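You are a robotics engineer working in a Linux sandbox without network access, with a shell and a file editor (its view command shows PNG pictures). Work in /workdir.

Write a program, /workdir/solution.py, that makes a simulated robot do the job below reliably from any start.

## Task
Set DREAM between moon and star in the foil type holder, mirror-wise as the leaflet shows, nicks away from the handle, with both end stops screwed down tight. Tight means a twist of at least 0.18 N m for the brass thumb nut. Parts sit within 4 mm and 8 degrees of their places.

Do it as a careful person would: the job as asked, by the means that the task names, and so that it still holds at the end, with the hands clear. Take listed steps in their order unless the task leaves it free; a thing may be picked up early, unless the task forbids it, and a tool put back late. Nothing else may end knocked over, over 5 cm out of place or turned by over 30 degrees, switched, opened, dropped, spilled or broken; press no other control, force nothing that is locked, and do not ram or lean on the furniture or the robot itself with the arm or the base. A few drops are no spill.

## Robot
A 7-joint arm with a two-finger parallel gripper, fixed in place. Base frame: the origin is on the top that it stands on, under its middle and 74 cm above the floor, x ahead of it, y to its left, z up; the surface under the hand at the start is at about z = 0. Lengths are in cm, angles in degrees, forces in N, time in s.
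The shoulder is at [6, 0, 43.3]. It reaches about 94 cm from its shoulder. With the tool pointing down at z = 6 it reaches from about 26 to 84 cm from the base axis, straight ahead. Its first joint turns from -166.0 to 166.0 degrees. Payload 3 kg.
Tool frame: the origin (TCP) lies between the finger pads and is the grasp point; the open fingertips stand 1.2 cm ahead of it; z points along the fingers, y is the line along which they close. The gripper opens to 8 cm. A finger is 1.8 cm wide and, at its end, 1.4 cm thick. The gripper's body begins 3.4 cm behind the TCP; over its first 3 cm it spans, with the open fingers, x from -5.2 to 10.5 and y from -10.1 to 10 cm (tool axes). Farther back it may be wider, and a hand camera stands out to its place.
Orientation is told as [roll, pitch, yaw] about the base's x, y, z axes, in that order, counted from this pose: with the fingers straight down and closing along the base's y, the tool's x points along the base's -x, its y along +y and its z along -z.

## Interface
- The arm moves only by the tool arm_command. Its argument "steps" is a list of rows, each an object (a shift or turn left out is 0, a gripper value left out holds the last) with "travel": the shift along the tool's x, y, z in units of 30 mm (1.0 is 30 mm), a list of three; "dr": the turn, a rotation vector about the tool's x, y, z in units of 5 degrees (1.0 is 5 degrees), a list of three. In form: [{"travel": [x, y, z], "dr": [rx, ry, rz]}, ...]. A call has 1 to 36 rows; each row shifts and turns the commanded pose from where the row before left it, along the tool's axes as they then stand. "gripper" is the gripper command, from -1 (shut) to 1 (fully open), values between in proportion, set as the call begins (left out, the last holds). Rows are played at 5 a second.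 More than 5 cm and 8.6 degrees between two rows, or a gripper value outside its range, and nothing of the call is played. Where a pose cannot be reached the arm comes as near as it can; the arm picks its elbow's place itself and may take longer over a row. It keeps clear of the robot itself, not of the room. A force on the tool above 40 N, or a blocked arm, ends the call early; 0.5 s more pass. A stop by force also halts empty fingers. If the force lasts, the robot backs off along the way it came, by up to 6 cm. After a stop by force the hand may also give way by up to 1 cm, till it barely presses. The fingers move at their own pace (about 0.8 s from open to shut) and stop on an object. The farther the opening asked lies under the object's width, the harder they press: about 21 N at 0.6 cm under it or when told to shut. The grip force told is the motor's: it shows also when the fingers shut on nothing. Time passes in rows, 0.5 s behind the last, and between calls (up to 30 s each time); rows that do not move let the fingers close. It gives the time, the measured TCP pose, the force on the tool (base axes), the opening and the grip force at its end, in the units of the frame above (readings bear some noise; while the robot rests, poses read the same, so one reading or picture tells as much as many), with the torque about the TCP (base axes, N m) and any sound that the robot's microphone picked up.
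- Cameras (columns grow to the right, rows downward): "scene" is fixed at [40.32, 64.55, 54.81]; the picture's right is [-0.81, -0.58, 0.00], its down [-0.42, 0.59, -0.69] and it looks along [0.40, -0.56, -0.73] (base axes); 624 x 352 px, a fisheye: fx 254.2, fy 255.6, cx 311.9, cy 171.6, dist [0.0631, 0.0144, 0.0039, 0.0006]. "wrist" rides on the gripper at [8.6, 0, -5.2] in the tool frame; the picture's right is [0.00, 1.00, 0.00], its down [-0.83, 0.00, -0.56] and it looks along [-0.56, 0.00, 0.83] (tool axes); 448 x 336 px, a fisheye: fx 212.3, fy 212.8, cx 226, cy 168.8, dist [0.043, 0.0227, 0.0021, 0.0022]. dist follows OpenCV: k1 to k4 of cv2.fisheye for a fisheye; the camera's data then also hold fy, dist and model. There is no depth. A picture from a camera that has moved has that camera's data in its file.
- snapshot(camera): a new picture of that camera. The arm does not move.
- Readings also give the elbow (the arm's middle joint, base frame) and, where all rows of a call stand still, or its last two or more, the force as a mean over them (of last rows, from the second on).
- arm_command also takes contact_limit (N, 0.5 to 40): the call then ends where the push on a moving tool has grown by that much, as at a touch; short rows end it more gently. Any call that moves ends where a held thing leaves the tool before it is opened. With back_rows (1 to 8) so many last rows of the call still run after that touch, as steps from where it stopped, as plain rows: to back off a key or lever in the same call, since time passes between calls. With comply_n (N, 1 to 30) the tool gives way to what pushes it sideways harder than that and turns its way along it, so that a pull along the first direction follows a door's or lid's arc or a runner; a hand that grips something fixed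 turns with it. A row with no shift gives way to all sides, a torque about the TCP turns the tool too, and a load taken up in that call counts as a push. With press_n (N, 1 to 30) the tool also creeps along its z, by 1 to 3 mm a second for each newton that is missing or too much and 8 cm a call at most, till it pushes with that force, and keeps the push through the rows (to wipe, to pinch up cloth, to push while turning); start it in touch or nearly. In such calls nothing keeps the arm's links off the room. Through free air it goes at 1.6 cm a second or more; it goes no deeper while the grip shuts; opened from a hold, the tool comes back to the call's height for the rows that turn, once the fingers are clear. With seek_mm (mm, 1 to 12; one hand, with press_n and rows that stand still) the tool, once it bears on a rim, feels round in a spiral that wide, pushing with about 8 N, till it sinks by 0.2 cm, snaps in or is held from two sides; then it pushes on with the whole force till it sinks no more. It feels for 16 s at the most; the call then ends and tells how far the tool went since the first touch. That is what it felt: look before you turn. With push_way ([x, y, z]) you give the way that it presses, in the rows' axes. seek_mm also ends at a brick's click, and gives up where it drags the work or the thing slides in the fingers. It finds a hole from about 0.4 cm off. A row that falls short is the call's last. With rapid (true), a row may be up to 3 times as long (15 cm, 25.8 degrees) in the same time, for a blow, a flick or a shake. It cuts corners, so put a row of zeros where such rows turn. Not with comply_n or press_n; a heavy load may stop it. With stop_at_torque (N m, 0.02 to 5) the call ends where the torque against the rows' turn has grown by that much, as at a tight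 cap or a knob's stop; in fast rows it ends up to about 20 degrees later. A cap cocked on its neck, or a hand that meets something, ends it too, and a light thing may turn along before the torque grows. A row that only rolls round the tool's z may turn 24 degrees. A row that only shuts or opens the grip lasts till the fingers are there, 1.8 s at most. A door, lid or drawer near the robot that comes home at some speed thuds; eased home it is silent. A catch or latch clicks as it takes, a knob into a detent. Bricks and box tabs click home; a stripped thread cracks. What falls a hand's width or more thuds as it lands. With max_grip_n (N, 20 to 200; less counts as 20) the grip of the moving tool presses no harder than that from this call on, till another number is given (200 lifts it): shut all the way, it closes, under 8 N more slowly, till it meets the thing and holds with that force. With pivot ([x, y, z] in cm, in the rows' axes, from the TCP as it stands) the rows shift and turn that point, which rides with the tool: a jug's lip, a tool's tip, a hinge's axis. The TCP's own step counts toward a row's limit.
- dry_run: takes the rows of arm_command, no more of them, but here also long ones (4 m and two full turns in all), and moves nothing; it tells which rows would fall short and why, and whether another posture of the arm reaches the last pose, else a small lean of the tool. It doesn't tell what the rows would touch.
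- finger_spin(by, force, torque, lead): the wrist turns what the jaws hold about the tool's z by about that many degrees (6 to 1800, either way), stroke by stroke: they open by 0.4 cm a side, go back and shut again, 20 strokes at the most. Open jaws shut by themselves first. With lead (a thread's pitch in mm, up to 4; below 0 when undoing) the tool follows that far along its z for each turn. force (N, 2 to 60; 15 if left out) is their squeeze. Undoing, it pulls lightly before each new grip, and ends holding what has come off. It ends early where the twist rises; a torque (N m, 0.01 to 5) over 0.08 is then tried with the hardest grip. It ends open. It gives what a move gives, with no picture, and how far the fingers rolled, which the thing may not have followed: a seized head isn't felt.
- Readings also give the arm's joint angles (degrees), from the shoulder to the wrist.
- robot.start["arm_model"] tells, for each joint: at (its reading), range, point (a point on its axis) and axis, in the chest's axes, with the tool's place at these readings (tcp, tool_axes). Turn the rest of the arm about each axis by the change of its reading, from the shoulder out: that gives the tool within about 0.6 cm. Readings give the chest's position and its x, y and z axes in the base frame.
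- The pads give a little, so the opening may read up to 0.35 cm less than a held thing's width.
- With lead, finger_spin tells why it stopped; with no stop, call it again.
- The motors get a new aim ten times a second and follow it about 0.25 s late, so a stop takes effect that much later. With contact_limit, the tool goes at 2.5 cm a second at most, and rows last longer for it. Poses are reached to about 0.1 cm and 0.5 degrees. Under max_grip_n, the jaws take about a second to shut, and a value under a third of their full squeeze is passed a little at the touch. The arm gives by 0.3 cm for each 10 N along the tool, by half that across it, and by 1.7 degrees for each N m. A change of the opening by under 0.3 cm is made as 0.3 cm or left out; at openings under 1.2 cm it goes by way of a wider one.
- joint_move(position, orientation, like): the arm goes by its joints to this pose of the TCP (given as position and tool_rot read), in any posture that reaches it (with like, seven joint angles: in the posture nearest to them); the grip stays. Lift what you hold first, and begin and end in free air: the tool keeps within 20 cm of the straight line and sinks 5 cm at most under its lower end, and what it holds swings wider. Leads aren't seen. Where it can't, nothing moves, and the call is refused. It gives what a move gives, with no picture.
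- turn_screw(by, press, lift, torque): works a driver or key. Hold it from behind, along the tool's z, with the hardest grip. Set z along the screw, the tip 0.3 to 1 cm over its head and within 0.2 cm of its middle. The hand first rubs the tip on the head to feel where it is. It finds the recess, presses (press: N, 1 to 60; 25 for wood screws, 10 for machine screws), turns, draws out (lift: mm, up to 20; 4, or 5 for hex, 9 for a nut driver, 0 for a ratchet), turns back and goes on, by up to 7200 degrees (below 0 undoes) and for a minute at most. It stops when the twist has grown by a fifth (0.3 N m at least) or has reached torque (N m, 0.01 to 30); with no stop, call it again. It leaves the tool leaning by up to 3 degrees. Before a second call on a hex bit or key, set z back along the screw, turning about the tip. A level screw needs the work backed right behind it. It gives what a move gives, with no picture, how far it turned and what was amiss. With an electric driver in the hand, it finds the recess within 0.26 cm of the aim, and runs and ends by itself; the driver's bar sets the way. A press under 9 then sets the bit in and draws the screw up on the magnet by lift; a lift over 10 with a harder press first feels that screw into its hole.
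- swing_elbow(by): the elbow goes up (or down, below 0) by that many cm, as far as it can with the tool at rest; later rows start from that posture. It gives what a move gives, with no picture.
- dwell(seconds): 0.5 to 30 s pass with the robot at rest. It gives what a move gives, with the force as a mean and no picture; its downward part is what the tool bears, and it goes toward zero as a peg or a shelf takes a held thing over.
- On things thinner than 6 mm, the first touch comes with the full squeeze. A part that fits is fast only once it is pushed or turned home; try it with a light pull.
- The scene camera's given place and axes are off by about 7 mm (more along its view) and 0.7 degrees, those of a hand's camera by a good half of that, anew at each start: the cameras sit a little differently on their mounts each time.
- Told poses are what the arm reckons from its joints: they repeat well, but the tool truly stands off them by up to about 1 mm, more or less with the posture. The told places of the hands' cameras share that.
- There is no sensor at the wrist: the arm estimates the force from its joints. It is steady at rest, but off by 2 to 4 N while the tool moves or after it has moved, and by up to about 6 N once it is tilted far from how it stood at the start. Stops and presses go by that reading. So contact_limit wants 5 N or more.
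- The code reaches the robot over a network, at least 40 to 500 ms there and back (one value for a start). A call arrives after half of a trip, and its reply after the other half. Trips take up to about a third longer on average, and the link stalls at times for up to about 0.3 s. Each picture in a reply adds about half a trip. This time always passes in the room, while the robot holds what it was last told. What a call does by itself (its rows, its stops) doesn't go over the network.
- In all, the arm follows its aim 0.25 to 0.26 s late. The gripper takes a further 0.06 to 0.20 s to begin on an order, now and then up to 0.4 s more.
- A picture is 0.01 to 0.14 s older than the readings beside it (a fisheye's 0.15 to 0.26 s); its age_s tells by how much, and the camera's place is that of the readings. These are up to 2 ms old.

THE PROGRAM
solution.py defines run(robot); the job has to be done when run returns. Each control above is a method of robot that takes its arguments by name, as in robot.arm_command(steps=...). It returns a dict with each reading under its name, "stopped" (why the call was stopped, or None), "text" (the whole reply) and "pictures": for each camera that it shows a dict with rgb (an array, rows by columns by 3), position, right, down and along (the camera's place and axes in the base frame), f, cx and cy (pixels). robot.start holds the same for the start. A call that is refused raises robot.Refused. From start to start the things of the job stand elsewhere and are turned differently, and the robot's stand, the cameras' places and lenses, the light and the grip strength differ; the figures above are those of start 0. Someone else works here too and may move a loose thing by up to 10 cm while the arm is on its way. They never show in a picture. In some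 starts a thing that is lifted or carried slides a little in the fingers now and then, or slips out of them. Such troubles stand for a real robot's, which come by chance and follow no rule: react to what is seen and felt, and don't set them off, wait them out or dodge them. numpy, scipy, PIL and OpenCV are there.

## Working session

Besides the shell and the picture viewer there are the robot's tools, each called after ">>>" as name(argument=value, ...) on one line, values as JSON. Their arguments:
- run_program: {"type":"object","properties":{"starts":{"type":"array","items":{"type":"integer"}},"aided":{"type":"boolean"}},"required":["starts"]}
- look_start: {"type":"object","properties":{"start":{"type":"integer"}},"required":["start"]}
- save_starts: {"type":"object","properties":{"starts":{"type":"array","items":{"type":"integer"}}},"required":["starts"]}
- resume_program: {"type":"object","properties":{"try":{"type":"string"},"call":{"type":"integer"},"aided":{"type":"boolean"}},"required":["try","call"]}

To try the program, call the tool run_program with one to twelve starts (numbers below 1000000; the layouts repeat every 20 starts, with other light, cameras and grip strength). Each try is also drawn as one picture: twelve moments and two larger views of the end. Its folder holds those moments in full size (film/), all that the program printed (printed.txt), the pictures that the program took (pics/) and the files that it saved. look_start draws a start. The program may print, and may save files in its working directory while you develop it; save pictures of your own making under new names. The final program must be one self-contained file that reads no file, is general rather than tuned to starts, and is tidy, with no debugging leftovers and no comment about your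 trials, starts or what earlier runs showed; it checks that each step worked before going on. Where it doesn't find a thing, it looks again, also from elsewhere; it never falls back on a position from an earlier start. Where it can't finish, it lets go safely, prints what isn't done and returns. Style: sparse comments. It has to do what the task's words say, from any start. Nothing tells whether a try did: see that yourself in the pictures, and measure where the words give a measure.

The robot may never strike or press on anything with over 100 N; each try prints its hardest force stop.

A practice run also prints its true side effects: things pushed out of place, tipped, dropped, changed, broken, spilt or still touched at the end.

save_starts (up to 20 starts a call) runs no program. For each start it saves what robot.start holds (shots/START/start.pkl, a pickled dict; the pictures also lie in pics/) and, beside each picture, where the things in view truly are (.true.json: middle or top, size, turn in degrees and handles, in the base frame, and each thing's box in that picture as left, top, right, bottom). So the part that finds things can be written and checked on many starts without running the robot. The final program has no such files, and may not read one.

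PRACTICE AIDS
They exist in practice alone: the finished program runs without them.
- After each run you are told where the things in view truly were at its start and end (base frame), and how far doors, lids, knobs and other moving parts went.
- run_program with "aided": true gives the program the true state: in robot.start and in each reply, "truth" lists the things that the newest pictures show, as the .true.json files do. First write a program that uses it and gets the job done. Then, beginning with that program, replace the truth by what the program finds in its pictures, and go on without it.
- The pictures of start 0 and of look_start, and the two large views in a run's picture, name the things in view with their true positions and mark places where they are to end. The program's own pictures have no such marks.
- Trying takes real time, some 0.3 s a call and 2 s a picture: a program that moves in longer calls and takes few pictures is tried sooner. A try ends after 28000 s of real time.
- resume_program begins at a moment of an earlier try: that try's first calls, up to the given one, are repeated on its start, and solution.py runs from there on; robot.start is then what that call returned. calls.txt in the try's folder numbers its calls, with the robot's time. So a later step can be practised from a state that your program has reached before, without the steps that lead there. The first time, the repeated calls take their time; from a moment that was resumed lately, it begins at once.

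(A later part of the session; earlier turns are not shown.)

```bash
cd /workdir && cat dev/t225.py && wc -l src/*.py
```

```text
exec(open('/workdir/dev/lib.py').read())
log=open('/workdir/runs/031_start225/log.txt').read()
h=Job.__new__(Job); h.scene=sc=Scene(); h.arm=a=Arm.__new__(Arm); a.opening=2.5
for k,p,y in re.findall(r'thing (\w+) <(\[.*?\]) yaw (\S+)',log):
    if k!='stop' and not(k=='nut' and eval(p)[0]<-20): sc.things.append(Thing(k,flat(*eval(p),float(y))))
p,y=re.findall(r'  holder .* <(\[.*?\]) yaw (\S+)',log)[-1]; sc.holder.T=H=flat(*eval(p),float(y))
for k,s in leaflet_steps()[:2]:
    t=Thing(k,H@s); t.seat=s; sc.things.append(t)
seat=leaflet_steps()[2][1]
nut=Thing('nut',pose((-6.52,42.97,1.28),turn(Z*90)@turn(X*90))); sc.things.append(nut); h.held=None
a.T=a.aim=flat(-6,43,8,90)@pose(R=TOOL_DOWN)
g=next(h.plans(nut,seat))[0]; print(g.closing,g.lean,g.T[:3,3],g.gains); h.held=nut
print([s for s in h.free_spots()])
print([(r[2,2].round(1).item(),angle((rel@g.T)[:3,2],-Z).round().item()) for r,rel in rests('nut',g)])
for T,l,o,w in itertools.islice(h.landings(nut,g,seat,()),4): print(T[:3,3],l[2,2].round(1),polar(T@g.T).round())
   165 src/a_geom.py
   289 src/b_view.py
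   121 src/c_kit.py
   266 src/d_arm.py
    37 src/dev.py
   441 src/e_scene.py
   126 src/f_plan.py
   792 src/g_job.py
    51 src/x_collect.py
    18 src/x_drag.py
    33 src/x_drop.py
    10 src/x_legs.py
    27 src/x_nut.py
    14 src/x_unseat.py
  2390 total
```

```bash
cd /workdir && cat src/f_plan.py
```

```text
# ---------------------------------------------------------------- choosing grasps and viewpoints

HOVER = 4.5
SIDES = np.vstack([np.eye(3), -np.eye(3)])


def effort(A, B):
    return norm((polar(A) - polar(B)) * (0.7, 1, 1, 0.15, 0.2, 0.2)) / 60


def hand_room(T, opening, solids):
    """Room round the hand; the fingers need less of it than the body."""
    tips = clearance(apply(T, finger_points(opening)), solids, 1.0)
    return tips if tips < 0 else min(tips, clearance(apply(T, HAND_POINTS), solids, 1.3) - 0.3)


def roll_range(place, solids):
    """The widest span of wrist rolls over which the upright hand has room at a place."""
    state, rolls = polar(pose(place, TOOL_DOWN)), np.arange(-175, 86, 10)
    runs, _ = ndimage.label([clearance(apply(from_polar(np.r_[state[:3], roll, 0, 0]), HAND_POINTS), solids, 1) > 0.8
                             for roll in rolls])
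    span = rolls[runs == 1 + np.bincount(runs, minlength=2)[1:].argmax()]
    return (span[0], span[-1]) if len(span) else (0, 0)


def workable(H, solids, spare=0.0):
    """Whether the hand can fill the holder and turn its nuts with the holder at H."""
    def handy(T):
        return clearance(apply(T, HAND_POINTS), solids, 2) > 0.8 + spare and strain(T) < 0.7 - spare / 4

    if not all(any(handy(H @ flat(x, 0, 2.5, yaw) @ pose(R=TOOL_DOWN)) for yaw in (0, 180)) for x in (-9.1, 9.1, -5, 5, 0)):
        return False
    studs = apply(H, [(-STUD_X, 0, 3.4), (STUD_X, 0, 3.4)])
    return all(strain(from_polar(np.r_[polar(pose(p, TOOL_DOWN))[:3], -45, 0, 0])) < 0.7 - spare / 4
               and np.ptp(roll_range(p, solids)) >= 80 + 25 * spare for p in studs)


class Grasp:
    """A pose of the tool in a part's frame. In a skew grasp the part may turn as the fingers close."""

    def __init__(self, shape, hold, closing, down, lean, depth):
        approach = turn(closing * lean) @ down
        T = pose(hold - approach * depth, np.column_stack([np.cross(closing, approach), closing, approach]))
        x, y, z = apply(inv(T), shape.hull).T
        gripped = y[(np.abs(x) < 0.95) & (z < 1.2)]
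        self.T = shifted(T, closing * (gripped.min() + gripped.max()) / 2)
        self.width, self.closing, self.down, self.lean = np.ptp(gripped), closing, down, lean
        self.skew = shape is SHAPES["lump"] or (abs(closing[2]) > 0.1 if shape.solids[0].round else np.abs(closing).max() < 1)
        self.cost = abs(lean) / 25 + depth + 3 * (depth > 1.5) + 5 * self.skew
        self.gains = False


def grasps(part):
    up = part.T[2, :3]
    down = SIDES[np.argmin(SIDES @ up)]
    closings = [side for side in SIDES if abs(side @ down) < 0.5]
    if part.kind in ("nut", "lump") and down[2]:
        closings = [turn(Z * a)[0] for a in range(0, 360, 15)]
    elif part.kind == "nut":
        down = -unit(up * (1, 1, 0))
        closings = [turn(down * a) @ Z for a in range(0, 360, 45)]
    elif part.kind != "stop":
        closings += [turn(down * skew) @ side for side in closings for skew in (15, 45, 75)]
        along_stand = unit(part.T[0, :3] * (down == 0))
        closings += [along_stand, -along_stand]
    for closing in closings:
        holds, depths = [np.zeros(3)], (0.75, 1.2, 1.45, 1.8)
        if part.kind == "lump":
            depths = (0.45, 0.8, 1.2)
        elif part.kind == "nut":
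            holds, depths = [Z * 0.4], (0.45, 0.8, 1.2) if down[2] or abs(closing[2]) > 0.1 else (0.45, 0.8)
        elif part.kind == "stop":
            holds, depths = [np.abs(closing) @ [(0, 0, -0.7), (-1.9, 0, -0.25), (-0.4, 0, -1)]], (0.45, 0.8, 1.2)
            if part.slack is LOOSE or down[2] > 0:
                holds += [(-2.6, 0, 0.3)] if closing[0] else [(-2.9, 0, 0), (0, 0, -1), (1.8, 0, -1)]
        for hold, lean, depth in itertools.product(holds, (0, 10, 20, 27, 34, 41, 48, 55), depths):
            for sign in {lean, -lean} if depth < 1.5 or lean > 40 else ():
                yield Grasp(part.shape, hold, closing, down, sign, depth)


def way_in(part, T, grasp, solids, margin):
    """Opening and direction with which the hand gets to and from the part at T; None if there is no room."""
    tool = T @ grasp.T
    hand = apply(tool, np.vstack([HAND_POINTS, finger_points(grasp.width + 0.8)]))
    if strain(tool) > 1 or clearance(hand, part.solids_at(T), 0.4) < 0.2:
        return None
    body, overlap = apply(T, part.shape.skin), 0.3 if part.slack is LOOSE else 0.1
    for play in (1.4, 0.8):
        opening = min(grasp.width + play, 8)
        if hand_room(tool, opening, solids) > margin:
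            for way in (unit(Z - tool[:3, 2]), -tool[:3, 2], Z)[:3 if angle(tool[:3, 2], -Z) > 3 else 1]:
                if strain(shifted(tool, way * HOVER)) < 1.05 and all(
                        hand_room(shifted(tool, way * d), opening, solids) > margin
                        and clearance(body + way * d, solids, 0.2) > -overlap for d in (0.7, 1.5, 3, HOVER)):
                    return opening, way
    return None


def rests(kind, grasp):
    """Turns in which a grasped part can be set down, the most upright first, each with the tilt that the hand needs."""
    downs = [turn(grasp.closing * a) @ grasp.down for a in ((0,) if grasp.skew else (0, 90, -90))]
    downs = [d for d in downs if angle(d, grasp.T[:3, 2]) < 66 and not (kind == "stop" and max(d[0], d[2]) > 0.5)]
    for down in sorted(downs, key=lambda d: round(d[2], 2)):
        rest = np.array([np.cross(down, grasp.closing), grasp.closing, -down])
        for tip in (0, 4, -4, 8, -8, 12, -12, 16, -16):
            T = resting(kind, 0, 0, turn(Y * tip) @ rest, 0.04)
            if hand_room(T @ grasp.T, grasp.width, [TABLE]) > 0.15:
                yield rest, T
                break


def viewpoints(target, distance, tool, earlier, slope):
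    """Tool poses for a look at target, the handiest first; a look from a new side counts for more."""
    options = []
    aims = [(0, -0.05, 1), (0, -0.5, 1), (0.55, -0.2, 1), (-0.55, -0.2, 1)]
    for yaw, lean, aim, far in itertools.product(range(0, 360, 20), (0, 18, 34, 50, -15), aims, (1, 1.4)):
        R = turn(Z * yaw) @ TOOL_DOWN @ turn(Y * lean)
        T = pose(target - R @ apply(MOUNT, unit(np.array(aim)) * distance * far), R)
        if strain(T) < 0.9:
            sight = (T @ MOUNT)[:3, 3] - target
            stale = sum(max(0, 1 - angle(sight, v.eye - target) / 70) for v in earlier)
            cost = effort(tool, T) + strain(T) + abs(angle(sight, Z) - slope) / 25 + 3 * stale + norm(aim[:2]) + 3 * far
            options.append((cost, T))
    return [T for _, T in sorted(options, key=lambda o: o[0])]
```

```bash
cd /workdir && sed -n 1,420p src/g_job.py
```

```text
# ---------------------------------------------------------------- looking with the hand camera

SHOWN = np.array([0.5, 0.5, 0.1, 0.1, 0.1, 5])


class Looker:
    def __init__(self, robot):
        self.robot, self.arm, self.scene = robot, Arm(robot), Scene()
        self.held = self.grasp = None
        self.missed = []

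    def room(self, *without):
        beyond = [box((-150, 150), (12, 80), (0, 30)).moved(t.T) for t in self.scene.all("leaflet")]
        return STAND + [TABLE] + beyond + self.scene.solids(self.held, *without)

    def snap(self):
        picture = self.robot.snapshot(camera="wrist")["pictures"]["wrist"]
        view = View(picture, self.arm.T, self.arm.opening, self.scene.lens)
        view.scene = {t: t.solids for t in self.scene.things if t is not self.held}
        if self.held:
            view.load = self.held.solids_at(view.tool @ inv(self.grasp.T))
        if self.scene.holder:
            self.scene.mark_odd(view)
        return view

    def go(self, T, onward=()):
        load = apply(inv(self.grasp.T), self.held.shape.skin) if self.held else None
        return self.arm.travel(T, self.room(), load, onward)

    def look_at(self, target, distance, earlier=(), slope=15):
        solids, tries = self.room(), 0
        screens = STAND + [s for t in self.scene.all("leaflet") for s in t.solids]
        for T in viewpoints(target, distance, self.arm.T, earlier, slope):
            eye = (T @ MOUNT)[:3, 3]
            if tries < 6 and not any(s.hides(eye, target[None], 0.8)[0] for s in screens) \
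                    and clearance(apply(T, np.vstack([HAND_POINTS, finger_points(8)])), solids) > 1.8:
                if self.go(T):
                    return self.snap()
                tries += 1
        return None

    def looks(self, target, distance, count=2):
        views = []
        for _ in range(count):
            view = self.look_at(target, distance, views)
            views += [view] if view else []
        return views

    def pair_of_views(self):
        """A view from here and, where there is room, one from straight above the point under the fingers."""
        here, views = self.arm.aim, [self.snap()]
        for back in (7, 4):
            aside = shifted(here, -back * unit(here[:3, 0] * (1, 1, 0)) + Z * 0.5)
            if hand_room(aside, self.arm.opening, self.room()) > 0.6 and not self.arm.hindrance([aside, here]):
                self.arm.move(aside, rest=2)
                views.append(self.snap())
                self.arm.move(here)
                break
        return views

    def survey(self):
        arm = self.arm
        if not self.held:
            arm.grip(8)
        if not self.scene.things:
            arm.move(shifted(arm.T, Z * max(38 - arm.T[2, 3], 0)))
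        solids = self.room() if self.scene.things else STAND + [box((-200, 200), (-200, 200), (0, 30))]
        inner = [(b, 34, 38, roll, 0) for b, roll in ((0, 0), (30, 0), (60, 0), (90, 0), (112, -25))]
        outer = [(b, 55, 35, 0, 18) for b in (105, 75, 45, 25, 8)]
        views = []
        for *state, lean in inner + outer:
            if arm.travel(from_polar(np.r_[state, 0, 0]) @ pose(R=turn(Y * lean)), solids):
                views.append(self.snap())
        if not views:
            raise Trouble("the arm cannot look round")
        self.scene.take_in(views)

    def look_round(self, place):
        if views := self.looks(np.r_[place[:2], 1.0], 28):
            self.scene.take_in(views)

    def look_for_stop(self, near):
        scene = self.scene
        for place in sorted(apply(scene.holder.T, [(x, 0, FLOOR) for x in (-9, 0, 9)]), key=lambda p: norm(p - near)):
            if len(scene.all("stop")) < 2 and len(views := self.looks(place, 19, 3)) > 1:
                scene.find_stop_on_holder(views)

    def inspect(self, part):
        earlier = [v for v in part.views if norm(v.eye - part.place) < 27]
        view = self.look_at(part.place, 14 if earlier else 17, earlier, 42 if earlier else 18)
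        part.looks += 1 if view else 3
        for other in self.scene.things[:] if view else []:
            if norm(view.eye - other.place) < 27 and view.sees(other.place[None] + Z)[0]:
                other.views.append(view)
                if other.kind in ("brass", "black"):
                    self.scene.identify(other)

    def inspect_all(self):
        while unknown := [p for p in self.scene.all("brass", "black") if p.looks < 5]:
            bearing = polar(self.arm.T)[0]
            self.inspect(min(unknown, key=lambda p: abs(polar(p.T)[0] - bearing)))

    def get_bearings(self):
        scene = self.scene
        if not scene.holder:
            self.survey()
        if not scene.holder:
            raise Trouble("the holder is not to be seen")
        for board in scene.all("board"):
            P = apply(board.T, lattice(10, 10, 2).reshape(-1, 3) + Z * 2)
            steep = [v.sees(P) & (unit(v.eye - P)[:, 2] > 0.65) for v in board.views]
            if np.any(steep, 0).mean() < 0.8:
                self.look_round(board.place)
        self.inspect_all()
        scene.holder.views += self.looks(scene.holder.place, 19)
        known = [t for t in scene.things if t.kind not in ("brass", "black", "leaflet")]
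        for view in {v for t in known for v in t.views}:
            view.scene = {t: t.solids for t in scene.things}
        adjust(scene.lens, known)
        LOG('mount', offset(scene.lens.fix, np.eye(4)), self.arm.reply['time_s'])  #D
        for t in scene.things: LOG('  thing', t.kind, t.T)  #D

    def find(self, kind, near):
        """The loose part of that kind that lies nearest; looks round first if one has gone missing or none is known."""
        scene, missed, self.missed = self.scene, self.missed, []
        searches = [lambda place=place: self.look_round(place) for place in missed] or [lambda: None]
        searches += [self.survey] + [lambda t=t: self.look_round(t.place) for t in scene.all("holder", "board")]
        if kind == "stop":
            fell_there = missed and scene.holder.solids[0].distance(missed[0] * (1, 1, 0)) < 7
            searches.insert(0 if fell_there else len(searches), lambda: self.look_for_stop([*missed, near][0]))
        for search in searches:
            search()
            self.inspect_all()
            loose = [p for p in scene.all(kind) if p.seat is None]
            if loose and (not missed or kind in FACES or len(scene.all(kind)) > 1):
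                break
        if loose:
            scene.forget_unclear()
        spares_known = all(scene.all(k) for k in FACES if k not in LINE)
        loose = loose or [p for p in scene.all("lump") if spares_known or norm(p.place - scene.holder.place) < 15]
        if not loose:
            raise Trouble(f"the {kind} is not to be found")
        return min(loose, key=lambda p: norm(p.place - near))

    def lose(self, part, why):
        if part in self.scene.things:
            self.scene.things.remove(part)
        self.missed = [part.place, *self.missed[:1]]
        return Trouble(f"the {part.kind} {why}")

    def measure_holder(self, views):
        """Measures the holder as the arm sees it in its present posture; False if it is not where it was."""
        scene, holder = self.scene, self.scene.holder
        level = flat(*holder.place[:2], 0, heading(holder.T[:3, 0]))
        T, found = fit(holder.shape, holder.T, views, SHOWN, (8, 5, 3, 2, 2), scene.solids(holder, self.held), level)
        LOG('  holder', found, offset(T, holder.T), T)  #D
        if found < 0.35 or apart(T, holder.T)[0] > 0.7:
            return False
        scene.put(holder, T)
        return True

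    def view_holder(self):
        """Two fresh views of the holder, which is searched for if it has moved."""
        for search in (lambda: None, lambda: self.look_round(self.scene.holder.place), self.survey):
            search()
            views = self.looks(self.scene.holder.place + Z * FLOOR, 19)
            if self.measure_holder(views):
                return views
        raise Trouble("the holder is not to be found")


# ---------------------------------------------------------------- taking up and setting down

class Handler(Looker):
    def __init__(self, robot):
        super().__init__(robot)
        self.misread = np.eye(4)

    def fits_seat(self, part, grasp, seat, margin=-0.1):
        """Whether the part can be put on its seat with this grasp."""
        if seat is None or grasp.skew or grasp.down[2] > -0.5 or abs(grasp.lean) > (0 if part.kind == "nut" else 28):
            return False
        if part.kind == "nut":
            return grasp.T[2, 3] < 1.4 and angle(grasp.T[:3, 2], -Z) < 6
        tool = self.scene.holder.T @ seat @ grasp.T
        neighbours = [s for p in self.scene.seated for s in p.solids]
        return (abs(grasp.closing[1]) > 0.5 and strain(tool) < 0.9 - margin
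                and all(hand_room(shifted(tool, Z * up), grasp.width + 0.8, self.room(part)) > margin for up in (0, 2, 4))
                and clearance(apply(tool, finger_points(grasp.width - 1.2)), neighbours) > -0.3)

    def plans(self, part, seat, *without):
        """Grasps with their opening and way in; those that bring the part nearest to its seat come first."""
        solids, options = self.room(part, *without), []
        for grasp in grasps(part):
            tool = part.T @ grasp.T
            room = hand_room(tool, grasp.width + 0.8, solids) if strain(tool) < 1 else 0
            for rest, release in itertools.islice(rests(part.kind, grasp), int(room > 0.1)):
                direct = self.fits_seat(part, grasp, seat, 0.17)
                cost = grasp.cost + strain(tool) + effort(self.arm.T, tool) / 3 + 12 * max(0.3 - room, 0)
                if direct and part.kind == "stop":
                    cost -= 0.7 * grasp.T[0, 0]
                grasp.gains = direct or rest[2, 2] > part.T[2, 2] + 0.5
                cost += apart(pose(R=rest), release)[1] / 4 + 4 * (not direct) + 20 * (1 - rest[2, 2])
                options.append((cost, grasp))
        for _, grasp in sorted(options, key=lambda o: o[0]):
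            way = way_in(part, part.T, grasp, solids, 0.25) or way_in(part, part.T, grasp, solids, 0.1)
            if way:
                yield grasp, *way

    def take(self, part, seat=None):
        arm = self.arm
        for grasp, opening, way in itertools.islice(self.plans(part, seat), 14):
            tool = part.T @ grasp.T
            if self.go(shifted(tool, way * HOVER), [tool]):
                break
        else:
            if seat is not None:
                self.clear_round(part)
            raise self.lose(part, "is out of the hand's reach")
        LOG('take', part.kind, part.T, 'close', grasp.closing, 'lean', grasp.lean, grasp.T[:3, 3], opening)  #D
        arm.grip(opening)
        before = part.T
        views = self.pair_of_views() if self.fits_seat(part, grasp, seat) else [self.snap()]
        if views[0].sees(apply(part.T, part.shape.skin)).mean() < 0.7:
            hover = arm.aim
            views = self.looks(part.place, 17) or views
            if not self.go(hover, [tool]):
                raise Trouble(f"the {part.kind} is out of the hand's reach")
        if part.kind != "lump" and not self.scene.confirm(part, views, SHOWN * (1, 1, len(views) - 0.7, 1, 1, 1)):
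            raise self.lose(part, "is no longer where it was")
        if part.kind == "nut":
            part.T = part.T @ flat(0, 0, 0, heading(part.T[:3, :3].T @ before[:3, 0]))
        tool = part.T @ grasp.T
        if apart(before, part.T)[0] > 0.8 or hand_room(tool, opening, self.room(part)) < -0.1:
            raise Trouble(f"the {part.kind} has shifted")
        if not arm.follow([shifted(tool, way * 3), tool], contact_limit=9):
            arm.move(shifted(tool, way * HOVER))
            raise self.lose(part, "could not be reached")
        arm.grip(0, rest=2)
        at = inv(part.T) @ arm.T
        grasp.T = pose(at[:3, 3] + grasp.closing * (grasp.closing @ (grasp.T - at)[:3, 3]), grasp.T[:3, :3])
        least, most = (1.4, opening - 0.3) if grasp.skew else (grasp.width - 0.5, grasp.width + 0.3)
        if not least < arm.opening < most:
            arm.grip(opening)
            arm.move(shifted(tool, way * HOVER))
            raise self.lose(part, "is not between the fingers")
        self.held, self.grasp, self.misread = part, grasp, np.eye(4)
        LOG('  grip', arm.opening, arm.reply['grip_force'])  #D
        seen = self.seen_grasp(self.snap())
        if seen is not None and (np.array(apart(inv(seen), inv(grasp.T))) < (0.45, 4 if grasp.skew else 10)).all():
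            self.misread = grasp.T @ inv(seen)
        if not arm.follow([shifted(arm.aim, Z * 0.25), shifted(tool, way * HOVER)], step=1.5):
            raise Trouble(f"the {part.kind} did not come up")

    def clear_round(self, part):
        """Sets aside a neighbour that is still to be fitted and keeps the hand from the part."""
        for other in sorted(self.movable(), key=lambda p: norm(p.place - part.place)):
            if other is not part and norm(other.place - part.place) < 12 and next(self.plans(other, None), None) \
                    and next(self.plans(part, None, other), None):
                self.take(other)
                return self.set_down()

    def movable(self):
        return [p for p in self.scene.all(*LINE, "nut", "stop") if p.seat is None]

    def riders(self):
        return [p for p in self.scene.parts if self.scene.holder.solids[0].distance(np.r_[p.place[:2], 0.4]) < 0]

    def seen_grasp(self, view):
        """The grasp as the view shows it, or None if the part is not to be made out."""
        frame = np.kron(np.eye(2), view.tool[:3, :3])
        prior = frame / np.square((0.6, 0.05, 0.6, 1, 12, 20 if self.grasp.skew else 1)) @ frame.T
        before, view = view.tool @ inv(self.grasp.T) @ self.misread, copy.copy(view)
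        view.load = []
        T, found = max((fit(self.held.shape, before, [view], prior, reach) for reach in ((4, 3, 2, 2), (14, 10, 7, 4, 3, 2))),
                       key=lambda result: result[1])
        LOG('  hold', found, offset(inv(view.tool) @ T @ inv(self.misread), inv(self.grasp.T)))  #D
        return self.misread @ inv(T) @ view.tool if found > 0.35 else None

    def check_hold(self, view):
        """Takes note of any slide of the part in the fingers; False if it cannot be measured."""
        seen = self.seen_grasp(view)
        noise = (0.15, 4) if self.held.kind in FACES else (0.1, 1.5)
        if seen is not None and (np.array(apart(inv(seen), inv(self.grasp.T))) > noise).any():
            self.grasp.T = seen
        return seen is not None

    def let_go(self, way=Z, play=0.9):
        arm, part = self.arm, self.held
        part.T = arm.T @ inv(self.grasp.T)
        arm.grip(min(self.grasp.width + play, 8))
        self.held = None
        arm.back_off(shifted(arm.aim, way * HOVER), rest=2)

    def free_spots(self, taken=()):
        """Roomy places on the bench, inside the ring of things that are known to stand on it."""
        holder = self.scene.holder
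        P = apply(holder.T, lattice(36, 26, 2).reshape(-1, 3)) * (1, 1, 0)
        standing = np.vstack([STAND[1].surface(20)] + [apply(t.T, t.shape.skin) for t in self.scene.things])
        ring = cv2.convexHull(np.float32(standing[standing[:, 2] < 1, :2]))
        inside = np.array([cv2.pointPolygonTest(ring, (x, y), True) for x, y, _ in P])
        room = np.min([s.distance(P + Z * z) for s in [*self.room(), *taken] if s is not TABLE for z in (0.5, 8)], 0)
        radius = norm((P - SHOULDER)[:, :2], axis=1)
        merit = (np.minimum(room, 12) + np.minimum(inside, 5) - 0.15 * norm(P - holder.place, axis=1)
                 - 0.5 * np.maximum(np.abs(radius - 47) - 9, 0))
        merit[(room < 5) | (inside < 2)] = -np.inf
        for _ in range(3):
            if np.isfinite(merit.max()):
                spot = P[merit.argmax()]
                merit[norm(P - spot, axis=1) < 9] = -np.inf
                yield spot

    def landings(self, part, grasp, seat, taken):
        """Ways to set a grasped part on the bench: its pose at the release and at rest, the opening and the way out."""
        solids, options, idle = self.room(part), [], []
        for (rest, release), (rank, spot), yaw in itertools.product(
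                rests(part.kind, grasp), enumerate(self.free_spots(taken)), range(0, 360, 20)):
            T = flat(*spot, yaw) @ release
            tool = T @ grasp.T
            cost = 9 * (1 - rest[2, 2]) + rank + effort(self.arm.T, tool) + 2 * strain(tool) + abs(polar(tool)[4]) / 40
            options.append((cost, T, resting(part.kind, *spot[:2], turn(Z * yaw) @ rest, 0)))
        for _, T, lying in sorted(options, key=lambda o: o[0]):
            if way := way_in(part, T, grasp, solids, 0.1):
                onward = itertools.islice(self.plans(Thing(part.kind, lying), seat, part), 1)
                if seat is None or len(idle) > 15 or any(plan[0].gains for plan in onward):
                    yield T, lying, *way
                else:
                    idle.append((T, lying, *way))
        yield from idle

    def set_down(self, seat=None, taken=()):
        """Puts the held part on a free spot, as upright as the grasp allows, to take it anew."""
        arm, part, grasp = self.arm, self.held, self.grasp
        for T, lying, opening, way in itertools.islice(self.landings(part, grasp, seat, taken), 10):
            if self.go(shifted(T @ grasp.T, way * HOVER), [T @ grasp.T]):
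                break
        else:
            raise Trouble(f"there is no place to set the {part.kind} down")
        LOG('set down', T)  #D
        tool = T @ grasp.T
        self.check_hold(self.snap())
        T = tool @ inv(grasp.T)
        tool = resting(part.kind, *T[:2, 3], T[:3, :3], 0.03) @ grasp.T
        arm.move(shifted(tool, way * 1.5))
        arm.move(tool, step=0.3, contact_limit=7)
        self.let_go(way, opening - grasp.width)
        part.T, part.slack = pose(np.r_[part.place[:2], lying[2, 3]], lying[:3, :3]), FLAT
        if grasp.skew or not self.scene.confirm(part, [self.snap()], FLAT):
            self.lose(part, "has to be looked at anew")

    def drag_holder(self, goal):
        """Slides the holder over the bench in short hops, held by its block with part of its weight taken."""
        arm, holder = self.arm, self.scene.holder
        solids = self.room(holder, *self.riders())
        holds = [flat(x, 0, 2.5, yaw) @ pose(R=TOOL_DOWN) for x in (2, -2, 4.5, -4.5) for yaw in (0, 180)]
        for hold in sorted(holds, key=lambda G: abs(G[0, 3]) + effort(arm.T, holder.T @ G) - apart(holder.T @ G, goal @ G)[0]):
            path = [between(holder.T, goal, share) @ hold for share in np.linspace(0, 1, 6)]
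            if all(hand_room(T, 6.2, solids) > 0.3 and strain(T) < 0.9 for T in path) \
                    and self.go(shifted(path[0], Z * HOVER), path):
                break
        else:
            return False
        LOG('drag', holder.T, goal)  #D
        arm.grip(6.2)
        if self.measure_holder([self.snap()]) and arm.move(shifted(holder.T @ hold, Z * HOVER)) \
                and arm.move(holder.T @ hold, contact_limit=9):
            arm.grip(0)
            hops = int(max(np.divide(apart(holder.T, goal), (6.5, 25)))) + 1 if abs(arm.opening - 5) < 0.5 else 0
            for share in np.linspace(0, 1, hops + 1)[1:]:
                T = between(holder.T, goal, share) @ hold
                if not arm.follow([shifted(arm.aim, Z * 0.45)] * 2 + [shifted(T, Z * 0.45)] * 2 + [T], step=0.25, twist=1):
                    break
            H = arm.T @ inv(hold)
            arm.grip(6.4)
            guesses = [flat(*H[:2, 3], 0, heading(H[:3, 0]) + lag) for lag in range(-16, 17, 4)]
            self.scene.put(holder, guesses[4])
            arm.back_off(shifted(arm.aim, Z * (HOVER + 1)), rest=2)
            view = self.snap()
            fits = [fit(holder.shape, T, [view], reach=(10, 7, 4, 2)) for T in guesses]
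            self.scene.put(holder, max(fits, key=lambda result: result[1])[0])
        else:
            arm.back_off(shifted(arm.aim, Z * (HOVER + 1)))
        self.view_holder()
        return True


# ---------------------------------------------------------------- the job

TIGHT = 0.33
ROUND_STUD = [(0, 0)] + [(r * np.cos(a), r * np.sin(a)) for r in (0.12, 0.22) for a in np.radians((0, 180, 60, 240, 120, 300))]


def leaflet_steps():
    """Kinds and seats in the leaflet's order. Both ends of the line are packed to their stops; the R gets the slack."""
    ends = [flat(0, 0, 0, yaw) for yaw in (0, 180)]
    steps = [("stop", end @ flat(STUD_X - HOLE_X, 0, PLATE_TOP + 1.3)) for end in ends]
    steps += [("nut", end @ flat(STUD_X, 0, PLATE_TOP + FOOT + 1.05)) for end in ends[::-1]]
    middle = 0.0
    for side, kinds in ((-1, LINE[:4]), (1, LINE[:4:-1])):
        edge = LINE_END
        for kind in kinds:
            edge -= FACES[kind][0] + 0.03
            steps.append((kind, flat(side * (edge + FACES[kind][0] / 2), 0, FLOOR + 1)))
        middle += side * edge / 2
    return steps + [("R", flat(middle, 0, FLOOR + 1))]


class Job(Handler):
    def __init__(self, robot):
        super().__init__(robot)
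        self.steps = leaflet_steps()
        self.fitted = {}
        self.home = None

    # ---- the holder's place

    def move_holder(self, goals):
        """Slides the holder to the first of the goals that it has a free way to."""
        holder, loose = self.scene.holder, self.movable()
        rim = holder.shape.skin[::9]
```

```bash
cd /workdir/dev && sed -i 's/angle((rel@g.T)\[:3,2\],-Z).round().item()/round(angle((rel@g.T)[:3,2],-Z))/' t225.py && time python3 t225.py
```

```text
[-1.  0.  0.] -27 [0.   0.71 0.76] True
[array([-6.63, 43.49, -0.  ]), array([-18.76,  31.29,  -0.  ]), array([ 0.26, 50.74, -0.  ])]
[(1.0, 47), (-0.0, 27)]
[-6.63 43.49  1.32] 0.0 [105.  45.   2. -75.  26.  -7.]
[-6.63 43.49  1.32] 0.0 [105.  45.   2. -95.  27.   2.]
[-18.76  31.29   1.32] 0.0 [127.  40.   2. -93.  27.   1.]
[ 0.26 50.74  1.32] 0.0 [ 96.  51.   2. -84.  27.  -3.]
real	0m3.482s
user	0m3.432s
sys	0m0.094s
```

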